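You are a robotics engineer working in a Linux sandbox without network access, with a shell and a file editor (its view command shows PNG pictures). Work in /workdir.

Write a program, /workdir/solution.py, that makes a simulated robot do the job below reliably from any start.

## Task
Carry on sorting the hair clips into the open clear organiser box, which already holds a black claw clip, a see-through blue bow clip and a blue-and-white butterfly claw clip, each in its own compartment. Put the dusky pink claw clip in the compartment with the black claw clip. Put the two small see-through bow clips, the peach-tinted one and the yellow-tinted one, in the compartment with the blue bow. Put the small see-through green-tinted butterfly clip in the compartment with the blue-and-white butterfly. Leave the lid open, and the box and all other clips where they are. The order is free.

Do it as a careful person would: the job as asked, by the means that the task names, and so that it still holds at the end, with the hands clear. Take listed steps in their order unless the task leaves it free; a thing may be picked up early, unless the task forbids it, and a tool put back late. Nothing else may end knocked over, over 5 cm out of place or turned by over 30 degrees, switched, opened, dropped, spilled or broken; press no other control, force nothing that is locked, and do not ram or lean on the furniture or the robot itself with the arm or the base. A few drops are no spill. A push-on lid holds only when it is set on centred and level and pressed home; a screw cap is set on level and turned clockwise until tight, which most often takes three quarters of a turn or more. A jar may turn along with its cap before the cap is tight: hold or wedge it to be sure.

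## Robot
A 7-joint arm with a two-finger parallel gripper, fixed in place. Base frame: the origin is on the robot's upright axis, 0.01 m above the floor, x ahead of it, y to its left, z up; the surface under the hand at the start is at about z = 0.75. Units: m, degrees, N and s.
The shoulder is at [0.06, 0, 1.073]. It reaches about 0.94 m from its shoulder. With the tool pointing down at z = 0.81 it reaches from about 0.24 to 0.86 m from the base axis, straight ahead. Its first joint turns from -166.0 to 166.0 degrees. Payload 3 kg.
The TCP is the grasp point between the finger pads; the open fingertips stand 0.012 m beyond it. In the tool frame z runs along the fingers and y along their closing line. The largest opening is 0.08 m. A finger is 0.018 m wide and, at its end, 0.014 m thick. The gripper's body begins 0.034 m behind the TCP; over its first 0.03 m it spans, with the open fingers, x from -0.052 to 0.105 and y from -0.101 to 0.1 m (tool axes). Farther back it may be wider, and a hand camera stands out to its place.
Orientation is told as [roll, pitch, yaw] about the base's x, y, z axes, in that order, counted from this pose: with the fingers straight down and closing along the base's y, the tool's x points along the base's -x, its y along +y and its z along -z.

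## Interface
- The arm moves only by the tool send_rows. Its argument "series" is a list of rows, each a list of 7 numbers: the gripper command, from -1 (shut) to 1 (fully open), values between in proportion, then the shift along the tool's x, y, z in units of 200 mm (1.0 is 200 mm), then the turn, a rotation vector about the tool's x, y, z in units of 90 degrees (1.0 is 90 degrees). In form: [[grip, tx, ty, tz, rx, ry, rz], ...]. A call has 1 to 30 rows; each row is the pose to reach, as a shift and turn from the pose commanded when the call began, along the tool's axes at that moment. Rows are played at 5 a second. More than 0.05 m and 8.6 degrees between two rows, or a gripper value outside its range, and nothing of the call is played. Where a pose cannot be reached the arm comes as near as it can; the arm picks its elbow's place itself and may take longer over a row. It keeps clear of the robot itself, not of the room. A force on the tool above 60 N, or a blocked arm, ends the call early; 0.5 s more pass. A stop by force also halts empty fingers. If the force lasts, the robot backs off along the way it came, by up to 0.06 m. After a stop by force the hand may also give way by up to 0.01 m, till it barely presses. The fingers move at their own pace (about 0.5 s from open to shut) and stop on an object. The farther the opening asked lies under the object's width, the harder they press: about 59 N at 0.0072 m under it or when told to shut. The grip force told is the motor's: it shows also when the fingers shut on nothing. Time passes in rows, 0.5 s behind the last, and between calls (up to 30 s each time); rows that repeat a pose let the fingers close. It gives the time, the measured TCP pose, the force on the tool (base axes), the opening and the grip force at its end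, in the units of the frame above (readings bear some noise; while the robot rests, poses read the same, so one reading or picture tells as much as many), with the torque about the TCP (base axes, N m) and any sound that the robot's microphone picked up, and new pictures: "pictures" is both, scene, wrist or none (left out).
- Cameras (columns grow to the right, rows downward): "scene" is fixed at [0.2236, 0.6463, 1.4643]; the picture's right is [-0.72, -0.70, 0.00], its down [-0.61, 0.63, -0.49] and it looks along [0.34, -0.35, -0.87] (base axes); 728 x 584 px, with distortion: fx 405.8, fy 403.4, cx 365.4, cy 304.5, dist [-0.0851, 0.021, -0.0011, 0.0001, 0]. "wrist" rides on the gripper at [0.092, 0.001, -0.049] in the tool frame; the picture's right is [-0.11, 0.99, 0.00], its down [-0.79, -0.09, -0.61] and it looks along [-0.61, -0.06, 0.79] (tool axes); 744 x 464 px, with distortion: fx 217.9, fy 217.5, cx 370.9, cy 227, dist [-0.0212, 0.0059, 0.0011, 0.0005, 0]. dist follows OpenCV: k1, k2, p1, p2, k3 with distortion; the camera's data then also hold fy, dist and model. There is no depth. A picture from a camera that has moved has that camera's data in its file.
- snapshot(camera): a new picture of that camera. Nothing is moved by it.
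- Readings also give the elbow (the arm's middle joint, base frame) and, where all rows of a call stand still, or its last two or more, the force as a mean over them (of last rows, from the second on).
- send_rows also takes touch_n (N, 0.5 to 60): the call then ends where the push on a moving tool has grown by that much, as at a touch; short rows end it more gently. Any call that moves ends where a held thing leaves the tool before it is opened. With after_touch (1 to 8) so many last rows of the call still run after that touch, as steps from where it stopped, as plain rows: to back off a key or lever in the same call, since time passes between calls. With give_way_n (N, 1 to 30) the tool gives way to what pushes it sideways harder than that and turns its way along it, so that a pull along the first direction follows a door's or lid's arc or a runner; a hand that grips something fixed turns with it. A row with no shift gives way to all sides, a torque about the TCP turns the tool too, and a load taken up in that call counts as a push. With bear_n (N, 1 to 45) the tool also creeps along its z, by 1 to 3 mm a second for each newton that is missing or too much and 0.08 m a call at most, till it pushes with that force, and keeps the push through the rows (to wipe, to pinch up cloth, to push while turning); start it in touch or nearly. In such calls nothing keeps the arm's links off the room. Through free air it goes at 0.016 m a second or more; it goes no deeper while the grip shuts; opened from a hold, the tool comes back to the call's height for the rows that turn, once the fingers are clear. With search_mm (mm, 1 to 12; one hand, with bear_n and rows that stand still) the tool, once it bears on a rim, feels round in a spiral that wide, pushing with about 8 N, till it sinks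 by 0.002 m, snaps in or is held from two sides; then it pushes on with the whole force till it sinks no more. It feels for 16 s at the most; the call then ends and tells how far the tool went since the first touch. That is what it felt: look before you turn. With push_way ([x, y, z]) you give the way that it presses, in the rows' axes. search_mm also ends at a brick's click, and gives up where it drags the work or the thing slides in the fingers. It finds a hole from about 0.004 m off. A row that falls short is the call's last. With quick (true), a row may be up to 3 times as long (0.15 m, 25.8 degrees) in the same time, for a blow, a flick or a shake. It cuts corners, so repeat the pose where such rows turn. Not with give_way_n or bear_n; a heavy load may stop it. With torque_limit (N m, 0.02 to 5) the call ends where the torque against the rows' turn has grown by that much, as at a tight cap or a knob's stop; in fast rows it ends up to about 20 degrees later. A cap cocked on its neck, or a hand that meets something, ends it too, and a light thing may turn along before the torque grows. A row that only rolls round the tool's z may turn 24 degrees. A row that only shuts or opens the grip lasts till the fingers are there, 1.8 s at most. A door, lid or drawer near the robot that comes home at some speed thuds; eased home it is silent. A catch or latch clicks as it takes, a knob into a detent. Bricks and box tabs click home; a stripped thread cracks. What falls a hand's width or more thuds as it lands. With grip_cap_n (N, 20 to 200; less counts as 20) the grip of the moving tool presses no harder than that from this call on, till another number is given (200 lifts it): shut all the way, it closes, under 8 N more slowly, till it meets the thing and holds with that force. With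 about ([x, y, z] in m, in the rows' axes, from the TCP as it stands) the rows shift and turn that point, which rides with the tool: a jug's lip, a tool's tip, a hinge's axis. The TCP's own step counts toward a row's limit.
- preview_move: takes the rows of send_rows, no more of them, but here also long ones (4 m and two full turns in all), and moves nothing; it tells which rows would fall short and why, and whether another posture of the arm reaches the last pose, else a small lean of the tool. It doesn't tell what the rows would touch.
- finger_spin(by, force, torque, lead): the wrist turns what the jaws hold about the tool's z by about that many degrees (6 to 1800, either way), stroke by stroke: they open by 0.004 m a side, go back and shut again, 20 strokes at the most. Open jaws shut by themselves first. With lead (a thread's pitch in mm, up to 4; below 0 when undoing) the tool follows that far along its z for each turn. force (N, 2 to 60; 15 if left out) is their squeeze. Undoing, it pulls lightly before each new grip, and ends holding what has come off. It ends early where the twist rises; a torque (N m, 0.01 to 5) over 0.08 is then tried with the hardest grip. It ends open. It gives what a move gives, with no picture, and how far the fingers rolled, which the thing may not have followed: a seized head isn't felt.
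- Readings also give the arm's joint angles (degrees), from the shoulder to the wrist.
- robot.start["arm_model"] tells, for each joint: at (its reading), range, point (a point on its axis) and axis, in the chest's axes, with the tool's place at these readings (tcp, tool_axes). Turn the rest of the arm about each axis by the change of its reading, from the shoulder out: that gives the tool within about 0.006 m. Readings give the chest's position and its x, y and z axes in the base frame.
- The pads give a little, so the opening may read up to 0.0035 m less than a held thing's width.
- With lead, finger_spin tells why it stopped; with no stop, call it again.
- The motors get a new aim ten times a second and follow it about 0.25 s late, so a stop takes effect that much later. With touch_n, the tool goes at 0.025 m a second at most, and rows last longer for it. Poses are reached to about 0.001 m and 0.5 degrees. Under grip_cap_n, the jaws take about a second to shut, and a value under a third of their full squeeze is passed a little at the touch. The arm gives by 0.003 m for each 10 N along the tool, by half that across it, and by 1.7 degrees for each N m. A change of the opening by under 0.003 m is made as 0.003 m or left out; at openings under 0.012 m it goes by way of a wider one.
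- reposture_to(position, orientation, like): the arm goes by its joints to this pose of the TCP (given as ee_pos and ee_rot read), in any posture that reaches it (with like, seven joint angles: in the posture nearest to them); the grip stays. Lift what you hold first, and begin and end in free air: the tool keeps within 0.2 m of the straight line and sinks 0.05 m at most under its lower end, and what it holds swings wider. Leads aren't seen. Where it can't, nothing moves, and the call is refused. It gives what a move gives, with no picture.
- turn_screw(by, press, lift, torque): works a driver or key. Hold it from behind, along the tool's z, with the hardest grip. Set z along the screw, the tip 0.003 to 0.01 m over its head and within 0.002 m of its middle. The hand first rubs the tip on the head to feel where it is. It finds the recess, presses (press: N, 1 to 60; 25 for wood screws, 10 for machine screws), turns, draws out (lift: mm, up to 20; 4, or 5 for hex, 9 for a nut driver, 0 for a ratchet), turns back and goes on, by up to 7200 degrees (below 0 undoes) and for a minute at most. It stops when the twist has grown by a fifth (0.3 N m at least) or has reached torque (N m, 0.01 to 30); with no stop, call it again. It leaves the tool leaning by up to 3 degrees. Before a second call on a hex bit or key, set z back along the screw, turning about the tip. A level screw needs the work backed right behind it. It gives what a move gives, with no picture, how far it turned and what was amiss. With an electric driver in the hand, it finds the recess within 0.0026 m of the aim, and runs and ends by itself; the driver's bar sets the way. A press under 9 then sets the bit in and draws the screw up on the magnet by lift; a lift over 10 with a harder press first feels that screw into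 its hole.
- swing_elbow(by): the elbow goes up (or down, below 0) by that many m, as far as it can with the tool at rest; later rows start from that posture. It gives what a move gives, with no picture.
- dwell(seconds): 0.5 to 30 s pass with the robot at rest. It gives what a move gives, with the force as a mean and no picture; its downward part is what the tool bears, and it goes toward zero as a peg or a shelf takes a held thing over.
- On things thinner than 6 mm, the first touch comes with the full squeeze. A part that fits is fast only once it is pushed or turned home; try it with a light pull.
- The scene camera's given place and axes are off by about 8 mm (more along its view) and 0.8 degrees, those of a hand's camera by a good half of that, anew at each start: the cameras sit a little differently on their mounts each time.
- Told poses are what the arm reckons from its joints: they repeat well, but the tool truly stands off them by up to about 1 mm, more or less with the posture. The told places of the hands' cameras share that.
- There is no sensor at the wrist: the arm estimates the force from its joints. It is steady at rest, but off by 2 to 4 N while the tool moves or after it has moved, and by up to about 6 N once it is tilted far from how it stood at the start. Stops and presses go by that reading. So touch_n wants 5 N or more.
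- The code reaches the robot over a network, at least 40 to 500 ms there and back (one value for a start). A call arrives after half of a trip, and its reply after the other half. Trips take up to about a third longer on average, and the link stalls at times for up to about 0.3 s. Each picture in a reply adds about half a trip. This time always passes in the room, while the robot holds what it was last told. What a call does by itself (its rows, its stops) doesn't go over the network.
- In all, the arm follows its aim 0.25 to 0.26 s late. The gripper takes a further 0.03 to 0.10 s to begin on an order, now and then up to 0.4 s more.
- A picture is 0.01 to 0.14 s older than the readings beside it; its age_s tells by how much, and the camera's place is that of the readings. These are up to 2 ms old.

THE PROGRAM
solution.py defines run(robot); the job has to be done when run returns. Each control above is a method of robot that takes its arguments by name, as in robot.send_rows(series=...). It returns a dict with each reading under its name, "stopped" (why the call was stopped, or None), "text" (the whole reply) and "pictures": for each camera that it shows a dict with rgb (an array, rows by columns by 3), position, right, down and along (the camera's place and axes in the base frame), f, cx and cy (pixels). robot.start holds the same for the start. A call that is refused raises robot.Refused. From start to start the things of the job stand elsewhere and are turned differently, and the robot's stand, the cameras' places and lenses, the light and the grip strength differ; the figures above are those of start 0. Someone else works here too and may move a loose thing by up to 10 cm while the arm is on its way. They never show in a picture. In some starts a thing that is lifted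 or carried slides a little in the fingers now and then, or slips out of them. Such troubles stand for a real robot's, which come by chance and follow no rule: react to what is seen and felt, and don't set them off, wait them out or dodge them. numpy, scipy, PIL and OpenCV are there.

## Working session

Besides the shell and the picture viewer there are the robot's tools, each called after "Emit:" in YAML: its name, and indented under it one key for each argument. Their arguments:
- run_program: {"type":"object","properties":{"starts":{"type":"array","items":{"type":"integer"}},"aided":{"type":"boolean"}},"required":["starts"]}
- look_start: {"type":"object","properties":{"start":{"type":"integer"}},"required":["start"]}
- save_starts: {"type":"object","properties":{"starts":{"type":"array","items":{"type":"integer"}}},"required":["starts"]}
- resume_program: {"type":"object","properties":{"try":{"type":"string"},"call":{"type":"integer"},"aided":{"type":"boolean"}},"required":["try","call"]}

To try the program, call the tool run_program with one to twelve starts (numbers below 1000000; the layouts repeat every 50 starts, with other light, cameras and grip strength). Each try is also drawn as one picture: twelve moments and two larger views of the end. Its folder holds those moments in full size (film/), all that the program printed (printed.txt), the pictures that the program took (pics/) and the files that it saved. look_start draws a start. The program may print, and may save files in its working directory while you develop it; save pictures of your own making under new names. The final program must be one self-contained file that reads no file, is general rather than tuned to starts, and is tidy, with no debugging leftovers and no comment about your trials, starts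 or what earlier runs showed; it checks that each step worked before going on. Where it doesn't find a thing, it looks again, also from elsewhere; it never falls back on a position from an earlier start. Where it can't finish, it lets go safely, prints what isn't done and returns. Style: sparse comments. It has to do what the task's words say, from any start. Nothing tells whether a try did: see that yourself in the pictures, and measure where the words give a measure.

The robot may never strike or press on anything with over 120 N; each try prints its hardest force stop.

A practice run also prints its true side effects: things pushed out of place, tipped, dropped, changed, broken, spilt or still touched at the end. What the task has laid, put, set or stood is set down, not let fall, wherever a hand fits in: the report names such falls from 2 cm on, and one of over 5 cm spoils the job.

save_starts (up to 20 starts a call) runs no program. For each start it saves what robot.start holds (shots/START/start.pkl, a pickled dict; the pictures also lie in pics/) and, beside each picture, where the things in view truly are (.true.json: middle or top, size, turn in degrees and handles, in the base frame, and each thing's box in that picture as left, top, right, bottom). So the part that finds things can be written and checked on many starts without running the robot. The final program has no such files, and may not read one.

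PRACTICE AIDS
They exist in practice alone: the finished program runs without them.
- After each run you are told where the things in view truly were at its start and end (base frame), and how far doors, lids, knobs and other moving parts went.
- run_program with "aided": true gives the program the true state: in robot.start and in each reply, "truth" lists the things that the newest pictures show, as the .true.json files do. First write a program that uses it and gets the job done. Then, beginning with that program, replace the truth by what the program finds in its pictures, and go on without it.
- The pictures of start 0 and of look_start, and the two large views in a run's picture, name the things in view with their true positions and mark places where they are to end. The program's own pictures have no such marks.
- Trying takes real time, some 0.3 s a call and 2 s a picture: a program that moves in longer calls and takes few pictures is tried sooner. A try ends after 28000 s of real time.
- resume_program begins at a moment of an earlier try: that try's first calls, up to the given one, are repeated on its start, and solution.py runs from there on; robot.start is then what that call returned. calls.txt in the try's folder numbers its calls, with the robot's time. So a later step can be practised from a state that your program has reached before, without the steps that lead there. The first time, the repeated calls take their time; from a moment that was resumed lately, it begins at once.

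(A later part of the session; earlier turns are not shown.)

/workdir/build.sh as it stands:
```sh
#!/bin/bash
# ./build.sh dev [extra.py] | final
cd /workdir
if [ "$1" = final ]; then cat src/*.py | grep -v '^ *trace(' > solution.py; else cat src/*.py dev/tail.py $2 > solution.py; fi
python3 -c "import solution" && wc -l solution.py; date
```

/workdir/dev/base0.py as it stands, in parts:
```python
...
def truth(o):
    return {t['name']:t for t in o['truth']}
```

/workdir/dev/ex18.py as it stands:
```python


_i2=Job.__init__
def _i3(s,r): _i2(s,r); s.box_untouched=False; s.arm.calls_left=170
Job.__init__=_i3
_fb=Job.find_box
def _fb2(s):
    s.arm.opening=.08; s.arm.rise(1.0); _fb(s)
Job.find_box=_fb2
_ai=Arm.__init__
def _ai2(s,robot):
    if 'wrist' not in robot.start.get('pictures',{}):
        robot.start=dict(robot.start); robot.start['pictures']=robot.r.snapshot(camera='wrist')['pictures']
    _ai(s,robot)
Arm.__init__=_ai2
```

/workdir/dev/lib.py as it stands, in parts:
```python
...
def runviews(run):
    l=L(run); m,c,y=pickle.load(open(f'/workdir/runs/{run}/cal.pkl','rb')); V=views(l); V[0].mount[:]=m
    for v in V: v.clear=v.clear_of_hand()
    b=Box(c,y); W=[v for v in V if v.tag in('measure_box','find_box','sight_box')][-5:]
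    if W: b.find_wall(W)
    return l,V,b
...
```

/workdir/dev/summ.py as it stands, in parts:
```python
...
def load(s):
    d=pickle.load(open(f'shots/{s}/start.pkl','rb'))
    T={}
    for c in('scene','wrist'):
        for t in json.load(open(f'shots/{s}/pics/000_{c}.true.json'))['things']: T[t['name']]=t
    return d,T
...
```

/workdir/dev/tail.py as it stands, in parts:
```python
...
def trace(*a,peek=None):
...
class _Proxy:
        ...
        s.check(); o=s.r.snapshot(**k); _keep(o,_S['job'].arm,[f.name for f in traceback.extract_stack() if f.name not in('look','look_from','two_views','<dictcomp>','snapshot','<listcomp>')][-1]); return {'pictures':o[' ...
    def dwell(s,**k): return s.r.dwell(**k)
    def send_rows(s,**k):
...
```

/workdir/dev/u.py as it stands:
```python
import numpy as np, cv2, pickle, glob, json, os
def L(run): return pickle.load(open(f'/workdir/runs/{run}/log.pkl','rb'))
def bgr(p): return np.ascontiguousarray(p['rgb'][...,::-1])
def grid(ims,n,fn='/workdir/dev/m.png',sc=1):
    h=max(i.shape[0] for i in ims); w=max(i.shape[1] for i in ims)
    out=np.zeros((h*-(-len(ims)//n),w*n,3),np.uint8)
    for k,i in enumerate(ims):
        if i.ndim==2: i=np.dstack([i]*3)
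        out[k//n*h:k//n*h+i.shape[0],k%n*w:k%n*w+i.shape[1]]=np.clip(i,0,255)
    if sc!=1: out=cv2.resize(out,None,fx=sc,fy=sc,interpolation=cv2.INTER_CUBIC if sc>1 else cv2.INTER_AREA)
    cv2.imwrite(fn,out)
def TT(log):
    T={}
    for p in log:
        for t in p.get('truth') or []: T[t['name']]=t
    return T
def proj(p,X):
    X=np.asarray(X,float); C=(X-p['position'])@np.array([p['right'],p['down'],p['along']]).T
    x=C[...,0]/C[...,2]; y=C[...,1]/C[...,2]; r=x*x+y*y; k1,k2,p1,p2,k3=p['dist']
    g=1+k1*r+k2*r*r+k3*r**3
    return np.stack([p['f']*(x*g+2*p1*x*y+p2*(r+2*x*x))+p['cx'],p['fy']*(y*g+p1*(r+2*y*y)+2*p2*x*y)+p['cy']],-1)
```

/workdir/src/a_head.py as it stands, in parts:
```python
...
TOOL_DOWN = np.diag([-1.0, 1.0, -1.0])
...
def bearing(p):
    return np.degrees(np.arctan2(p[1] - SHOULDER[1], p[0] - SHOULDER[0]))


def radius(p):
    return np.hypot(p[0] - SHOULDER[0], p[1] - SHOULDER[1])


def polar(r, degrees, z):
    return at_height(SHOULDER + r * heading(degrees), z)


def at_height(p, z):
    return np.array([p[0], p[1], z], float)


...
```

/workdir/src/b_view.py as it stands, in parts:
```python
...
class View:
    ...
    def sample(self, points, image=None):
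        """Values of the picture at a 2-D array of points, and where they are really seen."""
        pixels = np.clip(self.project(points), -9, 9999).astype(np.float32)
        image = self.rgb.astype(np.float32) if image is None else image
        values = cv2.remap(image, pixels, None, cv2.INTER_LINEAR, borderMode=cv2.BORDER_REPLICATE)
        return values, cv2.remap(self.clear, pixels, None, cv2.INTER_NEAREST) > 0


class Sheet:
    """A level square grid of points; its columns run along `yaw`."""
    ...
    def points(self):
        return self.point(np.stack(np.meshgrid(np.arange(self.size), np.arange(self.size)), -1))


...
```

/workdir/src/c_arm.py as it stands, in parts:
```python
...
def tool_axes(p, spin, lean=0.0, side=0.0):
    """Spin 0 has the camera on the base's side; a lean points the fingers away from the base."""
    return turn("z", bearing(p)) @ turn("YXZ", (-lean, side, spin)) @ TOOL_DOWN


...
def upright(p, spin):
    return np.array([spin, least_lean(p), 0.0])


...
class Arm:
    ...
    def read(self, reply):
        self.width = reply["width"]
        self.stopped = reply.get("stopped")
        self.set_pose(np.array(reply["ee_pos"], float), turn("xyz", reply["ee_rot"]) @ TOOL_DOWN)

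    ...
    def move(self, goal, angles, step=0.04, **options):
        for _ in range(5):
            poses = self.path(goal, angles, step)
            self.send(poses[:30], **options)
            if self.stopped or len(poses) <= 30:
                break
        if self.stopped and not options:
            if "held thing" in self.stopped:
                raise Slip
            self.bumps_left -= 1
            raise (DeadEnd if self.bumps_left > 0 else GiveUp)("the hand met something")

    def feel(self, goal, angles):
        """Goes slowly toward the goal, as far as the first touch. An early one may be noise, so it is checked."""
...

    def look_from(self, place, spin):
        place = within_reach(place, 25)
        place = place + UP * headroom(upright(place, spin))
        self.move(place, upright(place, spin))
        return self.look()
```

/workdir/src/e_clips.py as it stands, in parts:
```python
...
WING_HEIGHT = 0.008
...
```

```bash
cd /workdir; awk '$1>595 && $1<662' runs/044_start300/moves.txt | cut -c1-330
```

```text
595.6 11 [0.6111, 0.414, 0.9394] 0.08 [0.8, -0.3, 0.3] [163.8, -80.2, -89.8, 87.3, -80.2, 90.4, -34.3] None None
597.1 4 [0.6054, 0.4181, 0.9227] 0.08 [0.6, 0.3, 0.1] [163.9, -85.5, -87.0, 88.5, -85.7, 92.6, -36.6] None None
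599.7 11 [0.603, 0.4203, 0.9146] 0.08 [-0.3, 0.2, -0.1] [163.8, -80.7, -92.2, 89.0, -80.5, 87.3, 97.9] None None
604.7 4 [0.6098, 0.4116, 0.8603] 0.08 [-1.0, 0.3, 1.2] [163.7, -81.3, -98.4, 89.3, -81.3, 81.6, 118.7] None None
607.4 12 [0.6038, 0.4185, 0.8591] 0.08 [0.0, 0.5, -0.4] [163.6, -93.0, -88.4, 89.4, -93.0, 91.2, -36.8] None None
609.2 3 [0.604, 0.4166, 0.9107] 0.08 [0.0, -0.5, 1.9] [163.6, -81.1, -92.2, 89.2, -81.3, 87.7, -46.9] None None
611.9 11 [0.6035, 0.4175, 0.9105] 0.08 [2.6, 0.5, -1.8] [163.8, -82.0, -91.4, 89.0, -82.2, 88.8, 107.4] None None
613.4 6 [0.6029, 0.4185, 0.9088] 0.0559 [0.2, -0.4, -0.8] [163.8, -82.1, -91.7, 89.2, -82.3, 88.4, 84.4] None None
614.4 9 [0.6016, 0.4191, 0.9017] 0.0379 [1.5, -1.8, 0.4] [163.8, -82.4, -92.2, 89.4, -82.6, 87.8, 83.3] None None
616.3 30 [0.601, 0.4204, 0.8925] 0.0379 [2.2, -0.9, 0.1] [163.9, -84.0, -92.0, 89.5, -84.1, 87.9, 81.7] None None
618.2 30 [0.6, 0.4204, 0.8834] 0.0379 [0.6, -0.4, 0.2] [163.8, -84.8, -92.4, 89.8, -84.9, 87.4, 80.7] None None
620.2 30 [0.5992, 0.4214, 0.874] 0.0379 [0.7, 0.0, 0.8] [163.8, -87.0, -91.6, 89.8, -87.1, 88.1, 78.9] None None
621.7 30 [0.5982, 0.4219, 0.8679] 0.0379 [0.8, 0.6, -0.3] [163.8, -87.9, -91.6, 90.0, -87.9, 88.1, 78.0] None None
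623.2 30 [0.5981, 0.4213, 0.8619] 0.0379 [0.4, 0.1, -0.5] [163.7, -89.4, -91.1, 90.0, -89.4, 88.7, 77.2] None None
624.8 30 [0.5974, 0.4223, 0.8568] 0.0379 [0.2, -0.4, -0.2] [163.8, -89.6, -91.5, 90.0, -89.6, 88.2, 76.5] None None
626.3 30 [0.5973, 0.4223, 0.8511] 0.0379 [-0.6, 0.8, 0.4] [163.8, -90.9, -91.1, 90.1, -91.0, 88.7, 75.5] None None
627.9 30 [0.5972, 0.4224, 0.8455] 0.0379 [-0.2, 0.2, 0.0] [163.8, -91.2, -91.5, 90.0, -91.2, 88.2, 74.4] None None
629.4 30 [0.5968, 0.4223, 0.8403] 0.0379 [1.2, -0.7, 0.8] [163.8, -92.8, -90.9, 90.0, -92.7, 88.8, 73.6] None None
631.6 30 [0.5932, 0.4245, 0.8308] 0.0379 [2.2, -0.4, -0.6] [163.5, -95.7, -89.7, 90.8, -95.7, 89.6, 71.6] None None
632.5 1 [0.5928, 0.4245, 0.8362] 0.0379 [1.7, 0.4, -0.9] [163.5, -93.3, -91.0, 90.8, -93.3, 88.3, 71.8] None None
633.7 6 [0.5929, 0.4247, 0.8361] 0.0796 [1.9, -1.3, 1.1] [163.5, -92.7, -91.5, 90.9, -93.0, 87.8, 94.3] None None
636.0 11 [0.5937, 0.4242, 0.8364] 0.0796 [-0.1, -0.3, -0.4] [163.7, -98.6, -86.5, 90.7, -98.6, 92.8, -17.7] None None
641.0 6 [0.5951, 0.4242, 0.836] 0.0496 [0.9, -0.4, 0.4] [163.7, -96.0, -88.7, 90.5, -96.2, 90.6, -61.7] None None
641.9 7 [0.5963, 0.4241, 0.8358] 0.0437 [1.1, 0.5, 0.1] [163.7, -96.0, -88.7, 90.3, -96.2, 90.6, -61.9] None None
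643.3 30 [0.5981, 0.4228, 0.8346] 0.0437 [1.0, 0.4, 0.4] [163.7, -96.0, -88.8, 90.0, -96.2, 90.5, -62.6] None None
645.0 30 [0.5996, 0.4229, 0.8316] 0.0437 [0.8, -0.2, 0.2] [163.6, -98.7, -87.0, 90.2, -99.0, 91.8, -63.4] None None
646.3 30 [0.6012, 0.4223, 0.8284] 0.0437 [0.3, 0.1, -0.3] [163.8, -93.2, -92.0, 89.4, -93.1, 86.9, -64.3] None None
647.6 30 [0.603, 0.4228, 0.8262] 0.0437 [-1.3, -0.8, 0.3] [163.7, -98.5, -87.9, 89.5, -98.7, 90.7, -65.7] None None
648.8 30 [0.6045, 0.4224, 0.8242] 0.0437 [-0.4, -0.2, 0.8] [163.8, -95.3, -90.8, 89.1, -95.6, 87.8, -65.6] None None
649.9 30 [0.6066, 0.4214, 0.8231] 0.0437 [-1.0, 0.5, 0.4] [163.8, -95.4, -90.8, 88.7, -95.6, 87.7, -66.4] None None
651.1 30 [0.6076, 0.4211, 0.8219] 0.0437 [-0.7, 0.5, 0.6] [163.8, -95.4, -90.9, 88.6, -95.6, 87.6, -66.6] None None
652.4 30 [0.6085, 0.4205, 0.8189] 0.0437 [0.2, 0.4, 0.4] [163.8, -98.7, -88.4, 88.5, -98.8, 89.9, -67.9] None None
653.8 30 [0.6092, 0.4208, 0.818] 0.0437 [-0.1, 0.5, 0.9] [163.5, -98.9, -88.5, 88.6, -99.0, 89.3, -68.4] None None
655.1 30 [0.6095, 0.4213, 0.8147] 0.0437 [0.4, 0.4, 0.6] [163.7, -96.8, -90.7, 88.3, -96.8, 87.2, -69.2] None None
656.2 2 [0.6098, 0.421, 0.8384] 0.0437 [0.8, 0.7, -1.0] [163.6, -92.3, -91.7, 88.7, -92.3, 86.3, -68.9] None None
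657.3 3 [0.6093, 0.419, 0.8368] 0.0796 [0.6, -1.0, -1.5] [163.6, -98.7, -86.2, 88.9, -98.9, 92.2, -63.5] None None
660.5 10 [0.6083, 0.4182, 0.836] 0.0796 [2.2, -1.4, -0.7] [163.9, -98.7, -86.2, 88.8, -99.0, 92.8, 118.6] None None
```

```bash
cd /workdir; cat > dev/t60.py <<'EOF'
import glob,re,ast,numpy as np,sys
rows=[]
for f in sorted(glob.glob('runs/*/moves.txt')):
    J=[];P=[];T=[]
    for l in open(f):
        m=re.findall(r'\[[^\]]*\]',l)
        try:
            j=[ast.literal_eval(x) for x in m[:3]]
        except Exception: continue
        if len(j)==3 and len(j[2])==7: J.append(j[2]);P.append(j[0]);T.append(float(l.split()[0]))
    if not J: continue
    J=np.array(J);P=np.array(P)
    k=np.abs(J[:,2]).argmax()
    rows.append((abs(J[k,2]),f.split('/')[1],len(J),T[k],np.round(np.hypot(P[k,0]-.06,P[k,1]),2),P[k,2],J[k,:3],J[-1,:3]))
print(len(rows),np.percentile([r[0] for r in rows],[10,25,50,75,90,95]))
for r in sorted(rows,key=lambda r:-r[0])[:16]: print(*r)
EOF
python3 dev/t60.py; head -22 runs/044_start300/moves.txt | cut -c1-130; python3 -c "
import pickle,glob
s=pickle.load(open(sorted(glob.glob('shots/*/start.pkl'))[0],'rb')); print(s.keys()); m=s['arm_model']; print(m)"
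```

```text
126 [ 28.     32.575  39.95   58.55   81.    114.125]
147.1 015_start22 177 299.6 0.76 0.8416 [ 129.9  -61.4 -147.1] [ 129.1  -77.6 -119.4]
146.0 015_start62 153 315.0 0.6 0.7635 [-118.3  -45.5  146. ] [-129.   -64.4  130.1]
141.7 017_start121 598 633.2 0.74 0.8432 [-121.4  -57.4  141.7] [-114.1  -58.   108.5]
140.1 041_start286 509 1073.1 0.63 0.8421 [-126.9  -41.1  140.1] [-98.6 -53.2  98.8]
140.0 023_start107 211 408.7 0.73 0.8533 [-101.4  -55.5  140. ] [-111.4  -43.6  101. ]
122.3 044_start300 171 570.5 0.59 0.8814 [ 148.4  -39.6 -122.3] [163.7 -77.5 -90. ]
115.7 035_start222 329 364.3 0.31 0.9245 [ 129.    48.2 -115.7] [-31.7  46.2   2.9]
109.4 015_start0 458 600.9 0.42 0.941 [ 149.1   25.6 -109.4] [ 67.7  40.6 -54.5]
92.8 021_start104 239 396.6 0.36 0.8368 [-31.4  -7.1  92.8] [-26.2  51.8  56.2]
92.5 014_start53 164 490.5 0.49 0.9548 [ 66.8  11.8 -92.5] [ 66.8  11.8 -92.5]
89.6 024_start107 291 903.1 0.48 0.9387 [ 95.3  38.1 -89.6] [ 74.5 -10.5 -74.5]
83.0 041_start263 318 642.6 0.56 0.9575 [134.1  48.  -83. ] [21.4 52.8 19. ]
82.9 017_start115 110 238.0 0.29 0.8527 [-96.2 -45.   82.9] [-79.1  42.4  13.6]
79.1 013_start13 145 290.6 0.48 0.9579 [ 95.9  -8.  -79.1] [ 56.8  12.2 -46.5]
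78.6 026_start210 124 209.6 0.34 0.8433 [ -6.2 -11.8  78.6] [22.5 36.9 -0.2]
77.6 026_start209 174 452.3 0.48 0.9489 [ 80.3  -4.  -77.6] [ 18.9  47.5 -10.6]
531.9 9 [0.6056, 0.4228, 0.9374] 0.08 [1.7, -1.5, -0.8] [163.6, -77.7, -92.3, 88.8, -77.7, 86.0, -57.9] None None
535.2 13 [0.6577, 0.1604, 1.0009] 0.08 [0.5, 0.8, -0.1] [129.9, -69.1, -86.9, 103.0, -69.2, 88.0, 38.2] None None
539.9 9 [0.7642, 0.1817, 0.8991] 0.08 [-0.1, -0.8, -0.8] [150.9, -72.4, -105.9, 76.2, -68.5, 80.1, 118.5] None None
542.4 7 [0.7836, 0.22, 0.9009] 0.08 [1.8, -1.1, -0.7] [158.7, -77.2, -102.9, 65.8, -72.9, 83.7, 25.2] None None
544.9 7 [0.7461, 0.2389, 0.8994] 0.08 [-0.3, 0.6, -0.3] [153.6, -79.1, -97.7, 76.9, -77.8, 85.0, -60.4] None None
547.4 7 [0.7258, 0.2022, 0.901] 0.08 [1.1, -0.5, -0.3] [145.0, -80.8, -94.2, 86.3, -80.5, 86.4, -146.0] None None
555.7 3 [0.7258, 0.2022, 0.9009] 0.0297 [1.3, -0.6, -0.4] [145.1, -80.8, -94.2, 86.2, -80.4, 86.5, -145.9] None None
558.6 11 [0.739, 0.3052, 0.8457] 0.0297 [0.7, -1.3, 0.0] [163.1, -83.0, -101.8, 70.4, -79.2, 81.4, -39.9] None None
561.0 3 [0.7438, 0.2315, 0.8263] 0.0297 [1.1, 0.0, 0.6] [153.1, -82.8, -103.1, 78.2, -80.1, 78.6, -42.5] None None
563.4 3 [0.7403, 0.1564, 0.8259] 0.0297 [1.2, 0.0, -0.1] [143.0, -82.0, -102.7, 85.5, -81.1, 78.3, -45.2] None None
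565.3 1 [0.7407, 0.1564, 0.8363] 0.0297 [1.4, -0.4, -1.1] [143.0, -81.2, -102.1, 85.4, -80.4, 79.1, -45.3] None None
566.9 4 [0.6272, 0.1695, 0.8806] 0.08 [1.8, -0.7, -1.3] [128.3, -76.3, -95.6, 112.3, -79.3, 79.5, -47.5] None None
570.5 12 [0.607, 0.2266, 0.8814] 0.08 [0.3, 0.1, -0.3] [148.4, -39.6, -122.3, 115.4, -44.8, 50.4, 118.5] None None
575.1 17 [0.5579, -0.0437, 0.9398] 0.08 [-0.4, 0.8, 0.2] [90.7, -54.9, -89.7, 131.2, -61.9, 67.9, -48.7] None None
578.0 9 [0.548, 0.1785, 0.9413] 0.08 [0.7, -0.6, -0.9] [119.5, -54.1, -91.9, 127.3, -60.9, 68.1, -49.7] None None
580.9 9 [0.449, 0.3881, 0.9413] 0.08 [0.7, -1.0, 0.7] [149.5, -55.1, -94.8, 121.4, -60.9, 69.1, -51.1] None None
582.7 6 [0.5018, 0.4574, 0.9417] 0.08 [0.0, -1.2, -0.2] [163.9, -75.0, -91.0, 101.1, -75.5, 86.1, -51.4] None None
584.6 7 [0.6124, 0.4124, 0.9418] 0.08 [-0.3, 0.2, 0.3] [163.6, -80.9, -88.8, 87.4, -81.1, 91.1, -56.1] None None
586.3 5 [0.6118, 0.4129, 0.9405] 0.08 [1.1, 0.1, 0.6] [163.6, -79.6, -90.1, 87.5, -79.8, 89.9, -56.1] None None
589.0 13 [0.6109, 0.4133, 0.9391] 0.08 [1.4, -1.4, -0.6] [163.7, -78.7, -91.1, 87.6, -78.7, 89.1, 97.8] None None
593.1 6 [0.6102, 0.4137, 0.9393] 0.08 [1.6, -1.9, -0.6] [163.6, -79.9, -90.0, 87.7, -79.9, 90.1, 97.9] None None
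595.6 11 [0.6111, 0.414, 0.9394] 0.08 [0.8, -0.3, 0.3] [163.8, -80.2, -89.8, 87.3, -80.2, 90.4, -34.3] None None
dict_keys(['stopped', 'text', 'clock', 'ee_pos', 'ee_rot', 'wrist_force', 'wrist_torque', 'width', 'grip_force', 'joint angles', 'elbow', 'chest position', 'chest axes', 'pictures', 'arm_model'])
{'at': [55.24, -5.06, 0.5, 120.89, 0.03, 64.17, 55.71], 'range': [[-164.0, 164.0], [-99.0, 99.0], [-164.0, 164.0], [6.0, 174.0], [-164.0, 164.0], [-33.0, 179.0], [-209.0, 119.0]], 'point': [[0.06, 0.0, 0.0], [0.06, 0.0, 0.0], [0.0441, -0.0229, 0.3148], [0.0904, 0.045, 0.322], [0.3052, 0.3603, 0.229], [0.3052, 0.3603, 0.229], [0.3548, 0.4331, 0.122]], 'axis': [[0.0, 0.0, 1.0], [-0.8216, 0.5701, 0.0], [-0.0503, -0.0725, 0.9961], [-0.8265, 0.563, -0.0008], [0.507, 0.7437, -0.4356], [-0.8264, 0.5631, -0.0003], [0.0003, -0.0001, -1.0]], 'slides': [False, False, False, False, False, False, False], 'tcp': [0.3549, 0.433, 0.022], 'tool_axes': [[-1.0, -0.0003, -0.0003], [-0.0003, 1.0, -0.0001], [0.0003, -0.0001, -1.0]]}
```

```bash
cd /workdir; [ -d dev/src_v6 ] || cp -r src dev/src_v6; python3 - <<'EOF'
p='src/c_arm.py'; s=open(p).read()
if 'def unwind' not in s:
    s=s.replace('''        self.width = reply["width"]
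        self.stopped''','''        self.width, self.joints = reply["width"], reply["joint angles"]
        self.stopped''')
    s=s.replace('''    def look_from(self, place, spin):
        place = within_reach''','''    def unwind(self):
        """The upper arm winds up as the hand goes to and fro, till a joint's limit keeps the hand from its goals."""
        place = polar(0.56, bearing(self.tcp), 1.03)
        self.move(place, upright(place, 45))
        orientation = Rotation.from_matrix(tool_axes(place, 45) @ TOOL_DOWN).as_euler("xyz", degrees=True)
        trace("unwind from", self.joints, self.tcp - place)
        self.read(self.robot.reposture_to(position=place.tolist(), orientation=orientation.tolist(),
                                          like=[float(bearing(place)), 12, 0, 110, 0, 58, -45]))
        trace("unwind to", self.joints, self.tcp - place, self.stopped)

    def look_from(self, place, spin):
        if abs(self.joints[2]) > 60:
            self.unwind()
        place = within_reach''')
    s=s.replace('''            raise (DeadEnd if self.bumps_left > 0 else GiveUp)("the hand met something")
''','''            raise (DeadEnd if self.bumps_left > 0 else GiveUp)("the hand met something")
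        trace("SHORT", self.tcp - goal, radius(goal), goal[2], angles, self.joints) if not self.stopped and np.linalg.norm(self.tcp - goal) > 0.004 else None
''')
    open(p,'w').write(s)
EOF
diff dev/src_v6/c_arm.py src/c_arm.py; sed -i 's/; s.arm.calls_left=170//; s/ s.box_untouched=False//' dev/ex18.py; head -5 dev/ex18.py; ./build.sh dev dev/ex18.py
```

```text
72c72
<         self.width = reply["width"]
---
>         self.width, self.joints = reply["width"], reply["joint angles"]
120a121
>         trace("SHORT", self.tcp - goal, radius(goal), goal[2], angles, self.joints) if not self.stopped and np.linalg.norm(self.tcp - goal) > 0.004 else None
142a144,153
>     def unwind(self):
>         """The upper arm winds up as the hand goes to and fro, till a joint's limit keeps the hand from its goals."""
>         place = polar(0.56, bearing(self.tcp), 1.03)
>         self.move(place, upright(place, 45))
>         orientation = Rotation.from_matrix(tool_axes(place, 45) @ TOOL_DOWN).as_euler("xyz", degrees=True)
>         trace("unwind from", self.joints, self.tcp - place)
>         self.read(self.robot.reposture_to(position=place.tolist(), orientation=orientation.tolist(),
>                                           like=[float(bearing(place)), 12, 0, 110, 0, 58, -45]))
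>         trace("unwind to", self.joints, self.tcp - place, self.stopped)
> 
143a155,156
>         if abs(self.joints[2]) > 60:
>             self.unwind()


_i2=Job.__init__
def _i3(s,r): _i2(s,r);
Job.__init__=_i3
1355 solution.py
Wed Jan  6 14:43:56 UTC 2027
```

```bash
cd /workdir; grep -q reposture dev/tail.py || sed -i 's/^    def dwell(s,\*\*k): return s.r.dwell(\*\*k)/&\n    def reposture_to(s,**k): o=s.r.reposture_to(**k); _S["clock"]=o["clock"]; print("#",o["text"][:400].replace("\\n"," | "),file=open("state.txt","a")); return o/' dev/tail.py; ./build.sh dev dev/ex18.py
```

```text
1356 solution.py
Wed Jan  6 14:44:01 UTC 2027
```

Emit:
resume_program:
  try: "043_start300"
  call: 302
  aided: true

```text
start 300: the program ran to its end; ended at 1035 s after 278 calls; force stops 0; side effects: green butterfly hair clip was let fall 3 cm into its place; picture: runs/045_start300/film.png
truly, at the start (base frame, m): pink claw hair clip middle [0.647, 0.412, 0.756], turned -25.0 degrees; organiser box first compartment top [0.749, 0.305, 0.753], turned -88.0 degrees; peach bow hair clip middle [0.755, 0.561, 0.757], turned -102.0 degrees; organiser box third compartment top [0.752, 0.23, 0.753], turned -88.0 degrees; green butterfly hair clip middle [0.531, 0.542, 0.757], turned -171.0 degrees; organiser box fifth compartment top [0.755, 0.155, 0.753], turned -88.0 degrees; yellow bow hair clip middle [0.715, 0.615, 0.757], turned 143.0 degrees; silver bow hair clip middle [0.554, 0.109, 0.757], turned 0.0 degrees; white plush rabbit middle [0.594, 0.004, 0.767]; cream spotted bow hair clip middle [0.541, 0.165, 0.759], turned 1.0 degrees; pink bear hair clip middle [0.567, 0.197, 0.758], turned -88.0 degrees; long pale pink hair clip middle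 [0.587, 0.178, 0.756], turned 2.0 degrees; pink flat hair clip middle [0.624, 0.11, 0.757], turned -151.0 degrees; pink flat hair clip jaw middle [0.63, 0.114, 0.762], turned to -0.0 degrees (shut 0.0, open 26.0); blue flat hair clip middle [0.629, 0.1, 0.751], turned -128.0 degrees; blue flat hair clip jaw middle [0.634, 0.106, 0.756], turned to -0.0 degrees (shut 0.0, open 26.0)
truly, at the end (base frame, m): pink claw hair clip middle [0.739, 0.303, 0.759], turned -2.0 degrees; organiser box first compartment top [0.748, 0.305, 0.753], turned -87.0 degrees; peach bow hair clip middle [0.658, 0.477, 0.756], turned -109.0 degrees; organiser box third compartment top [0.751, 0.231, 0.753], turned -87.0 degrees; green butterfly hair clip middle [0.74, 0.153, 0.767], turned 170.0 degrees; organiser box fifth compartment top [0.755, 0.156, 0.753], turned -87.0 degrees; yellow bow hair clip middle [0.743, 0.232, 0.758], turned 28.0 degrees; lilac flower hair clip middle [0.616, 0.177, 0.763], turned 13.0 degrees; black flat hair clip jaw middle [0.612, 0.223, 0.765], turned to -0.0 degrees (shut 0.0, open 26.0); pink flat hair clip jaw middle [0.63, 0.114, 0.762], turned to -0.0 degrees (shut 0.0, open 26.0); blue star hair clip middle [0.603, 0.204, 0.757], turned -98.0 degrees; black flat hair clip middle [0.617, 0.218, 0.76], turned -38.0 degrees; long pale pink hair clip middle [0.587, 0.178, 0.756], turned 2.0 degrees; frosted flat hair clip jaw middle [0.647, 0.208, 0.756], turned to -0.0 degrees (shut 0.0, open 26.0); pink flat hair clip middle [0.624, 0.11, 0.757], turned -151.0 degrees; frosted flat hair clip middle [0.646, 0.2, 0.751], turned -98.0 degrees
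truly, parts that move: pink flat hair clip jaw turns from 0 (shut) to 26 (open) degrees: -0 at the start, -0 to -0 on the way, -0 at the end; blue flat hair clip jaw turns from 0 (shut) to 26 (open) degrees: -0 at the start, -0 to -0 on the way, -0 at the end; pink claw hair clip jaw turns from 0 (shut) to 52 (open) degrees: -0 at the start, -0 to -0 on the way, -0 at the end; yellow bow hair clip jaw turns from 0 (shut) to 24 (open) degrees: -0 at the start, -0 to -0 on the way, -0 at the end; peach bow hair clip jaw turns from 0 (shut) to 24 (open) degrees: -0 at the start, -0 to -0 on the way, -0 at the end; blue butterfly claw hair clip jaw turns from 0 (shut) to 52 (open) degrees: -0 at the start, -0 to -0 on the way, -0 at the end; organiser box lid turns from 0 (shut) to 194 (open) degrees: 194 at the start, 194 to 194 on the way, 194 at the end; pink plush hair clip jaw turns from 0 (shut) to 24 (open) degrees: -0 at the start, -0 to -0 on the way, -0 at the end
Not done: the peach bow clip was not seen to end in its compartment.
```

```bash
cd /workdir; cut -c1-220 runs/045_start300/state.txt | grep -v ' refit \|homes\|shut\|lowered' | head -75; cat src/e_clips.py | sed -n '/^def spots/,/^def /p'
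```

```text
 532 p0 SHORT [0.0016 -0.0013 -0.0626] 0.6896 1 [92.4313 1.6558 1.0717] (163.6 -77.8 -92.2 88.8 -77.9 86.1 -57.9)
 534 p0 unwind from (143.4 -67.4 -80.3 113.9 -65.8 89.4 -3.7) [0.0001 0.0004 -0.0004]
# clock: 538.0 | ee_pos: [0.5026, 0.3429, 1.0304] | ee_rot: [-0.1, -0.1, 82.6] | wrist_force: [-0.5, -2.6, -1.0] | wrist_torque: [0.29, -0.1, 0.14] | width: 0.08 | grip_force: 0.1 | joint angles: [46.8, 4.4, -9.2, 119.4,
 538 p0 unwind to (46.8 4.4 -9.2 119.4 0.9 56.1 -45.5) [-0.0001 -0.0001 0.0004] None
 541 p1 sweep 15 [0.7551 0.2101 0.7473] -87.78 0.8438
 553 p5 box [0.7526 0.2119 0.7504] -87.75 0.7983 [0.0012 -0.0014 -0.0038 -0.0055 0.0020 -0.0037]
 553 p5 wall -2
 593 p15 lead 0.8369 True [0.6492 0.4191 0.7584]
 593 p15 lead 0.6876 False [0.5403 0.5442 0.7584]
 593 p15 lead 0.664 False [0.5733 0.4527 0.7584]
 593 p15 lead 0.6627 False [0.6634 0.4724 0.7584]
 593 p15 lead 0.5557 True [0.6207 0.1086 0.7584]
 593 p15 lead 0.4748 False [0.6139 0.4874 0.7584]
 593 p15 lead 0.3974 False [0.7392 0.3801 0.7584]
 593 p15 lead 0.3292 False [0.8622 0.3816 0.7584]
 593 p15 lead 0.5215 False [0.2224 0.3871 0.7584]
 593 p15 lead 0.4736 False [0.2239 0.2956 0.7584]
 593 p15 lead 0.4205 False [0.2239 0.3601 0.7584]
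 599 p17 match [0.5403 0.5442 0.7584] ((0.5861 gre up) (0.3635 gre fl) (0.338 gre ti))
 607 p19 match [0.5733 0.4527 0.7584] ((0.4953 yel fl) (0.4039 yel ti) (0.3717 pea fl))
 607 p19 grasp ((5 (58 -0 0) 0.0449 True 0.01133))
 618 p19 down yellow bow [0.0004 -0.0000 0.0003]
 648 p23 placed yellow bow | clear 1 -3 28 y-0 t0 | blue  -20 18 16 y-4 t31 | yello -19 -7 8 y116 t171
 648 p24 change 0.8962
 656 p26 match [0.6634 0.4724 0.7584] ((0.4341 pea up) (0.4224 pea ti) (0.415 pea fl))
 664 p28 lead 0.8496 True [0.6478 0.4091 0.7584]
 664 p28 lead 0.6701 False [0.6646 0.4750 0.7584]
 664 p28 lead 0.6642 False [0.5386 0.5380 0.7584]
 670 p30 match [0.6646 0.4750 0.7584] ((0.4615 pea fl) (0.4468 pea ti) (0.4332 pea up))
 680 p32 match [0.5386 0.5380 0.7584] ((0.5215 gre up) (0.3485 gre ti) (0.2919 gre fl))
 680 p32 grasp ((3 (50 -0 0) 0.0439 True 0.007978))
 690 p32 down green butterfly [0.0003 0.0008 0.0002]
 720 p36 placed green butterfly | clear 0 -3 28 y-0 t0 | blue  -20 18 16 y-6 t27 | green 59 -14 17 y-102 t52
 720 p37 change 0.6524
 728 p39 match [0.6139 0.4874 0.7584] ((0.2283 pea up) (0.2145 pea ti) (0.2073 gre up))
 736 p41 match [0.7392 0.3801 0.7584] ((0.2218 gre fl) (0.2101 pea up) (0.1936 pea ti))
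 745 p43 match [0.8622 0.3816 0.7584] ((0.1937 pea fl) (0.1924 gre fl) (0.1894 gre up))
 756 p45 match [0.2224 0.3871 0.7584] ((0.2282 gre ti) (0.2252 gre up) (0.2105 gre fl))
 770 p49 match [0.2239 0.2956 0.7584] ((0.262 gre ti) (0.2336 gre up) (0.207 gre fl))
 778 p51 match [0.2239 0.3601 0.7584] ((0.2481 gre ti) (0.2025 gre up) (0.1943 pea up))
 788 p53 claw 154 0.04343 0.03378 17 -0.4599
 793 p55 claw 152 0.03649 0.03309 17 -0.4856
 793 p55 grasp ((0 (27 -0 0) 0.05099 True 0))
 801 p55 down pink claw [-0.0003 -0.0000 0.0005]
 833 p59 placed pink claw | clear 0 -2 28 y1 t0 | blue  -20 18 16 y-6 t27 | pink  -91 -9 9 y86 t104
 833 p60 change 0.8523
 850 p66 lead 0.7123 False [0.6577 0.4755 0.7584]
 850 p66 lead 0.5938 True [0.6187 0.1125 0.7584]
 850 p66 lead 0.2643 False [0.8199 0.3364 0.7584]
 858 p68 match [0.6577 0.4755 0.7584] ((0.4058 pea ti) (0.3955 pea fl) (0.367 pea up))
 866 p70 lead 0.6913 False [0.6620 0.4765 0.7584]
 871 p72 match [0.6620 0.4765 0.7584] ((0.4189 pea ti) (0.3984 pea up) (0.3495 pea fl))
 880 p74 match [0.8199 0.3364 0.7584] ((0.232 pea up) (0.2157 pea ti) (0.2061 gre fl))
 904 p81 lead 0.7008 False [0.6614 0.4741 0.7584]
 904 p81 lead 0.5463 True [0.6183 0.1071 0.7584]
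 911 p83 match [0.6614 0.4741 0.7584] ((0.4177 pea up) (0.4053 pea ti) (0.3644 pea fl))
 919 p85 lead 0.6597 False [0.6647 0.4742 0.7584]
 924 p87 match [0.6647 0.4742 0.7584] ((0.4164 pea ti) (0.412 pea up) (0.3993 pea fl))
 934 p89 new things [0.7228 0.6343 0.6044 0.4665 0.4045 0.3699]
 939 p91 lead 0.6582 True [0.6205 0.1121 0.7584]
 944 p93 match [0.6176 0.1965 0.7584] ((0.3674 pea fl) (0.3579 pea up) (0.3452 pea ti))
 952 p95 match [0.6176 0.1465 0.7584] ((0.3424 pea up) (0.3319 pea ti) (0.307 pea fl))
 960 p97 match [0.6176 0.2465 0.7584] ((0.3227 pea ti) (0.3105 pea up) (0.3023 pea fl))
 968 p99 match [0.5676 0.1965 0.7584] ((0.35 pea ti) (0.338 pea up) (0.3356 pea fl))
 976 p101 match [0.6676 0.1965 0.7584] ((0.368 pea ti) (0.3564 pea fl) (0.3497 pea up))
 984 p103 match [0.5676 0.1465 0.7584] ((0.398 pea up) (0.3334 pea ti) (0.3242 pea fl))
 992 p105 match [0.5176 0.1965 0.7584] ((0.3285 gre up) (0.3174 gre ti) (0.3074 gre fl))
1000 p107 match [0.6176 0.0965 0.7584] ((0.316 pea ti) (0.311 pea up) (0.3088 pea fl))
1008 p109 match [0.5176 0.1465 0.7584] ((0.3238 pea ti) (0.3205 pea up) (0.3164 yel up))
1016 p111 match [0.5676 0.0965 0.7584] ((0.3061 pea ti) (0.2978 pea up) (0.2475 yel up))
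1024 p113 match [0.6676 0.0965 0.7584] ((0.2868 gre fl) (0.2831 gre ti) (0.2739 gre up))
1032 p115 new things [0.7126 0.6300 0.6012 0.4878 0.4070 0.3739]
def spots(view, desk):
    """Small things that lie by themselves, as (likeness, is pink and solid, place)."""
    place, axes = view.pose()
    height = place[2] - desk
    sheet = Sheet(at_height(place + 0.6 * height * axes[:, 2], desk + WING_HEIGHT), 1.5 * height, 0.0015)
    patch = Patch(view, sheet)
    lumps = blur(np.minimum(patch.busy, 0.04), 6)
    peaks = (lumps == ndimage.maximum_filter(lumps, 11)) & (lumps > 0.006)
    pink = blur(np.float32(patch.red > PINK), 7)
    peaks = (peaks & (pink < 0.3)) | ((pink == ndimage.maximum_filter(pink, 11)) & (pink > 0.6))
    peaks &= np.ptp(patch.desk - np.median(patch.desk[patch.seen], axis=0), axis=-1) < 0.2
    slope = slopes(patch.light)
    offsets = corners(*[range(-24, 25)] * 2).astype(int)
    span = np.hypot(*offsets.T) * sheet.step
    found = []
    for cell in np.argwhere(peaks[24:-24, 24:-24]) + 24:
        solid = pink[tuple(cell)] > 0.6
        core = tuple((cell + offsets[span < 0.014]).T)
        ring = tuple((cell + offsets[np.abs(span - (0.034 if solid else 0.028)) < 0.002]).T)
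        if not patch.seen[core].all() or patch.seen[ring].mean() < 0.6:
            continue
        if solid:
            likeness = pink[tuple(cell)] - 3 * (patch.red[ring] > PINK).mean() - (patch.light[ring] < -0.5).mean()
        else:
            straight = abs((slope[core] ** 2).sum()) / (np.abs(slope[core]) ** 2).sum()
            likeness = 1 - np.percentile(patch.busy[ring], 60) / min(np.percentile(patch.busy[core], 40), 0.02)
            likeness -= 3 * (patch.light[core] < -0.55).mean() + 3 * max(straight - 0.6, 0)
        found.append((likeness, solid, sheet.point(cell[::-1])))
    return found


def soften(tint):
```

```bash
cd /workdir; sed -n '1,45p;/^def soften/,/^def measure_claw/p' src/e_clips.py; cat dev/lib.py | head -60; cat dev/t25.py
```

```text
# ---------------------------------------------------------------- the clips

WING_HEIGHT = 0.008
# One wing's bright edge line in mm, from the knot outward; the other wing is its mirror image.
WINGS = {
    "peach bow": [(3, 1.7), (11, 1.7), (12.7, -1), (12.3, -4), (10.5, -7), (8, -7.3), (9, -10.7), (7.3, -12),
                  (4.3, -8.7), (2, -1), (2, 3.5), (6.5, 10.5), (10.3, 11.6), (13.5, 7), (13.7, 3.3), (11, 1.7)],
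    "yellow bow": [(3, 1.7), (12, 1.7), (14, -1), (14, -4.3), (12, -6.7), (9.3, -6.7), (10, -11), (8, -11.7),
                   (4.7, -8.5), (2, -1), (2, 4.7), (7.3, 10.7), (11.7, 11.7), (15, 7.3), (15.2, 3.7), (12, 1.7)],
    "green butterfly": [(3, -0.6), (12, -0.6), (13.3, -3.5), (12.3, -8), (11, -9.7), (7.5, -9.3), (2, -3.3),
                        (1.7, 1.7), (7.3, 9.3), (11.3, 10.2), (14, 5), (14.7, 1.5), (12, -0.6)],
}
BAR = corners((-0.0125, 0.0125), (-0.003, 0.003), (-0.008, -0.0025))
# The bar's tint against the desk (redness, blueness): bare, and through a wing.
TINTS = {"peach bow": [(0.165, -0.145), (0.076, -0.03)],
         "yellow bow": [(0.088, -0.8), (0.024, -0.05)],
         "green butterfly": [(-0.072, -0.2), (-0.026, -0.06)]}
PASS_MARKS = {"peach bow": 0.47, "yellow bow": 0.39, "green butterfly": 0.36}
FLIPPED_MARK = 0.42
# How a clip can rest: its roll about the bar, and the height of its knot.
FACES = {"upright": (0, WING_HEIGHT), "tilted": (-43, 0.0085), "flipped": (176, 0.002)}
BOWS = ("peach bow", "yellow bow")
BUTTERFLY = "green butterfly"
CLAW = "pink claw"
PINK = 0.15
RIB_SLANT = 6
FINE = 0.0006
HALF_PATTERN = 36

Clip = collections.namedtuple("Clip", "name middle yaw outline flat")


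class Patch:
    """A picture laid flat on a sheet, and how it differs from the bare desk around."""

    def __init__(self, view, sheet):
        flat, self.seen = view.sample(sheet.points())
        mm = 0.001 / sheet.step
        self.desk = np.log(cv2.medianBlur(flat.astype(np.uint8), min(int(100 * mm) | 1, 255)) + np.float32(8))
        logs = np.log(flat + 8)
        fine = blur(logs, 1.2 * mm)
        self.lines = blur(logs.mean(-1), 0.4 * mm) - blur(logs.mean(-1), 1.5 * mm)
        self.busy = np.sqrt(blur(((fine - blur(logs, 3 * mm)) ** 2).mean(-1), 2 * mm))
        red, green, blue = np.moveaxis(fine - self.desk, -1, 0)
def soften(tint):
    tint = tint * np.float32([2.5, 1])
    return tint / np.sqrt((tint ** 2).sum(-1, keepdims=True) + 0.09)


def wing_edges(name):
    return [np.pad(WINGS[name], ((0, 0), (0, 1))) * [0.001 * side, 0.001, 0] for side in (-1, 1)]


def clip_patterns(name, face, yaw, sight):
    """Edge lines, tint and see-through area of a clip, as a camera in that direction sees them on a sheet."""
    roll, height = FACES[face]
    axes = turn("xz", (roll, yaw))

    def cells(points):
        points = points @ axes.T + (height - WING_HEIGHT) * UP
        return np.int32(np.round(16 * (HALF_PATTERN + (points - points[:, 2:] * sight / sight[2])[:, :2] / FINE)))

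    wings = [cells(edge) for edge in wing_edges(name)]
    layers = np.zeros((3, 2 * HALF_PATTERN + 1, 2 * HALF_PATTERN + 1), np.uint8)
    cv2.fillPoly(layers[0], wings, 255, cv2.LINE_AA, 4)
    cv2.polylines(layers[1], wings, False, 255, 2, cv2.LINE_AA, 4)
    cv2.fillConvexPoly(layers[2], cv2.convexHull(cells(BAR)), 255, cv2.LINE_AA, 4)
    inside, edge, bar = np.float32(layers) / 255
    lines = np.maximum(0.4 * inside, edge)
    lines = (blur(lines, 0.8) - blur(lines, 2.5)) * (1 - cv2.dilate(bar, None) * (face == "flipped"))
    cover = inside * (face != "flipped")
    tint = blur(np.dstack([bar * (1 - cover), bar * cover]), 2.2) @ np.float32(TINTS[name])
    return lines, soften(tint), inside * (1 - cv2.dilate(bar, None, iterations=3))


def match_wings(views, guess, desk, names, within):
    """The see-through clip near the guess whose edge lines and tinted bar fit best, and by how much it passes."""
    sheet = Sheet(at_height(guess, desk + WING_HEIGHT), 0.052, FINE)
    middles = sheet.points()[HALF_PATTERN:-HALF_PATTERN, HALF_PATTERN:-HALF_PATTERN]
    near = np.uint8(np.linalg.norm(middles - sheet.centre, axis=-1) < within)
    sights = [view.pose()[0] - sheet.centre for view in views]
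    patches = [Patch(view, sheet) for view in views]
    lines = np.dstack([np.tanh(p.lines / 0.04) * p.seen for p in patches])
    tint = np.dstack([soften(np.dstack([p.red * p.seen, p.blue * p.seen])) for p in patches])
    opaque = np.dstack([np.float32(np.abs(p.light + 0.07) > 0.3) for p in patches])
    disc = np.float32(np.hypot(*np.indices((2 * HALF_PATTERN + 1,) * 2) - HALF_PATTERN) < 0.018 / FINE)
    line_power, tint_power = (cv2.matchTemplate((m ** 2).sum(-1), disc, cv2.TM_CCORR) + 20 for m in (lines, tint))

    def fit(name, face, yaw):
        patterns = [np.dstack(layers) for layers in zip(*(clip_patterns(name, face, yaw, s) for s in sights))]
        sums = [cv2.matchTemplate(m, p, cv2.TM_CCORR) for m, p in zip((lines, tint, opaque), patterns)]
        marks = (sums[0] / np.sqrt(line_power * (patterns[0] ** 2).sum())
                 + 0.8 * sums[1] / (tint_power + (patterns[1] ** 2).sum()) - 0.3 * sums[2] / (patterns[2].sum() + 1))
        _, mark, _, cell = cv2.minMaxLoc(marks, near)
        return mark, name, face, yaw, cell

    fits = []
    for name, face in itertools.product(WINGS, FACES):
        rough = max(fit(name, face, yaw) for yaw in range(0, 360, 12))[3]
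        fits.append(max(fit(name, face, rough + more) for more in range(-6, 7, 3)))
    trace("match", guess, [(f[0], f[1][:3], f[2][:2]) for f in sorted(fits)[:-4:-1]])

    def margin(this):
        outdone = any(other[0] > this[0] + 0.02 and apart(other[4], this[4]) * FINE < 0.012 for other in fits)
        needed = max(PASS_MARKS[this[1]], FLIPPED_MARK * (this[2] == "flipped"))
        return this[0] - needed - 0.1 * outdone - (this[1] not in names)

    _, name, face, yaw, cell = best = max(fits, key=margin)
    middle = sheet.point(np.add(cell, HALF_PATTERN))
    edges = [np.linspace(edge[:-1], edge[1:], 5).reshape(-1, 3) for edge in [*wing_edges(name), BAR]]
    outline = middle + np.vstack(edges) @ turn("xz", (FACES[face][0], yaw)).T
    return Clip(name, middle, yaw, outline, face != "tilted"), margin(best)


def nearest_piece(mask, least):
    """The piece of the mask, of at least that many cells, that lies nearest to its middle."""
    labels, count = ndimage.label(mask)
    pieces = [labels == k for k in 1 + np.flatnonzero(np.bincount(labels.ravel())[1:] >= least)]
    piece = min(pieces, key=lambda p: np.linalg.norm(np.argwhere(p).mean(0) - len(p) / 2), default=mask & False)
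    return ndimage.binary_fill_holes(piece)


def carve(views, sheet, masks, heights):
    """For each cell of the sheet: at how many of these heights it falls inside every view's mask."""
    depth = 0
    for z in heights:
        inside = True
        for view, mask in zip(views, masks):
            place = view.pose()[0]
            zoom = cv2.getRotationMatrix2D(tuple(sheet.cell(place)), 0, (place[2] - z) / (place[2] - sheet.centre[2]))
            inside = inside & (cv2.warpAffine(np.float32(mask), zoom, mask.shape) > 0.5)
        depth = depth + inside
    return depth


def measure_claw(views, guess, desk):
import glob,sys
sys.path.insert(0,'/workdir/dev')
from u import *
for _f in sorted(glob.glob('/workdir/src/*.py')): exec(compile(open(_f).read(),_f,'exec'))
def views(log):
    m=np.zeros(6); V=[]
    for p in log:
        if p['cam']!='wrist': continue
        v=View(p,p['p'],p['R'],p.get('w',.08),m); v.tag=p['tag']; v.truth={t['name']:t for t in p.get('truth') or []}; V.append(v)
    return V
RUNS=sorted(os.path.basename(d) for d in glob.glob('/workdir/runs/01[12]_*'))
def boxtruth(l):
    T=TT(l); c=np.mean([T[f'organiser box {k} compartment']['top'] for k in('first','third','fifth')],0); yaw=T['organiser box first compartment']['yaw']
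    return at_height(c+.01875*heading(yaw),l[0]['touch'][2] if 'touch' in l[0] else c[2]-.003),yaw
def calibrated(run):
    l=L(run); m,c,y=pickle.load(open('/workdir/dev/cal.pkl','rb'))[run]; V=views(l); V[0].mount[:]=m
    for v in V: v.clear=v.clear_of_hand()
    return l,V,Box(c,y)
trace=print
def runviews(run):
    l=L(run); m,c,y=pickle.load(open(f'/workdir/runs/{run}/cal.pkl','rb')); V=views(l); V[0].mount[:]=m
    for v in V: v.clear=v.clear_of_hand()
    b=Box(c,y); W=[v for v in V if v.tag in('measure_box','find_box','sight_box')][-5:]
    if W: b.find_wall(W)
    return l,V,b
def facepairs(runs=('014_start53','014_start60','014_start62')):
    for run in runs:
        l,V,box=runviews(run); k=0
        while k<len(V)-1:
            if V[k].tag.split()[0] in('lying','fallen','last'):
                name=V[k].tag.split(' ',1)[1]; t=V[k].truth.get(name+' hair clip')
                if t and t['centre'][2]>.5: yield run,k,name,t,V[k:k+2],box
                k+=1
            k+=1
from lib import *
import lib,time
cv2.setNumThreads(1)
src=open('m2.py').read(); exec(src[src.index('def cases'):src.index("if __name__")])
C=list(cases())
def job(i):
    run,n,t,vs,z=C[i]; out=[]; lib.trace=lambda *a:out.append(a)
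    c=match_wings(vs,np.array(t['centre']),z,WINGS); m=[(round(a,2),b,c_) for a,b,c_ in out[0][2]]; s=''
    if n in WINGS:
        if c is None or c.name!=n or apart(c.middle,t['centre'])>.003 or abs(wrap(c.yaw-t['yaw'],180))>6 or c.flat==(10<t['tilt']<100): s=f'{run} {n} {t["tilt"]} {m} {c and (c.name,round(apart(c.middle,t["centre"])*1e3),wrap(c.yaw-t["yaw"]))}'
    elif c: s=f'FALSE {run} {n} {m}'
    if n not in WINGS:
        c=measure_claw(vs,np.array(t['centre']),z)
        if (c is not None)!=(n==CLAW) or len(out)>1 and n!=CLAW: s+=f' CLAW {run} {n} {c is not None} {np.round(out[-1][1:],3)}'
    return s
t0=time.time(); job(0); print(time.time()-t0)
from multiprocessing import Pool
for s in Pool(2).map(job,range(len(C))):
    if s: print(s)
```

```bash
cd /workdir; ls -la runs/045_start300/log.pkl runs/044_start300/log.pkl; ls runs/*/log.pkl | wc -l; cat > dev/t61.py <<'EOF'
from lib import *
rows=[]
for run,ks in (('045_start300',(24,28,66,81)),('044_start300',(25,37))):
    l,V,box=runviews(run)
    for k in ks:
        t=V[k].truth['peach bow hair clip']; print(run,k,t['centre'],t['yaw'],t['tilt'],t.get('size'))
        sh=Sheet(at_height(t['centre'],box.centre[2]+WING_HEIGHT),0.03,0.0003)
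        rows.append(np.vstack([V[k+i].sample(sh.points())[0] for i in (0,1)]))
im=np.hstack(rows); im=np.clip(im*170/np.median(im),0,255).astype(np.uint8)
cv2.imwrite('/tmp/a.png',im[...,::-1])
EOF
cd dev; python3 t61.py
```

```text
-rw-r--r-- 1 agent agent  65463822 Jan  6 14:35 runs/044_start300/log.pkl
-rw-r--r-- 1 agent agent 119496770 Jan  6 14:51 runs/045_start300/log.pkl
35
045_start300 24 [0.658, 0.477, 0.756] -109.0 35 [0.03, 0.026, 0.01]
045_start300 28 [0.658, 0.477, 0.756] -109.0 35 [0.03, 0.026, 0.01]
045_start300 66 [0.658, 0.477, 0.756] -109.0 35 [0.03, 0.026, 0.01]
045_start300 81 [0.658, 0.477, 0.756] -109.0 35 [0.03, 0.026, 0.01]
044_start300 25 [0.658, 0.477, 0.756] -109.0 35 [0.03, 0.026, 0.01]
044_start300 37 [0.658, 0.477, 0.756] -109.0 35 [0.03, 0.026, 0.01]
```

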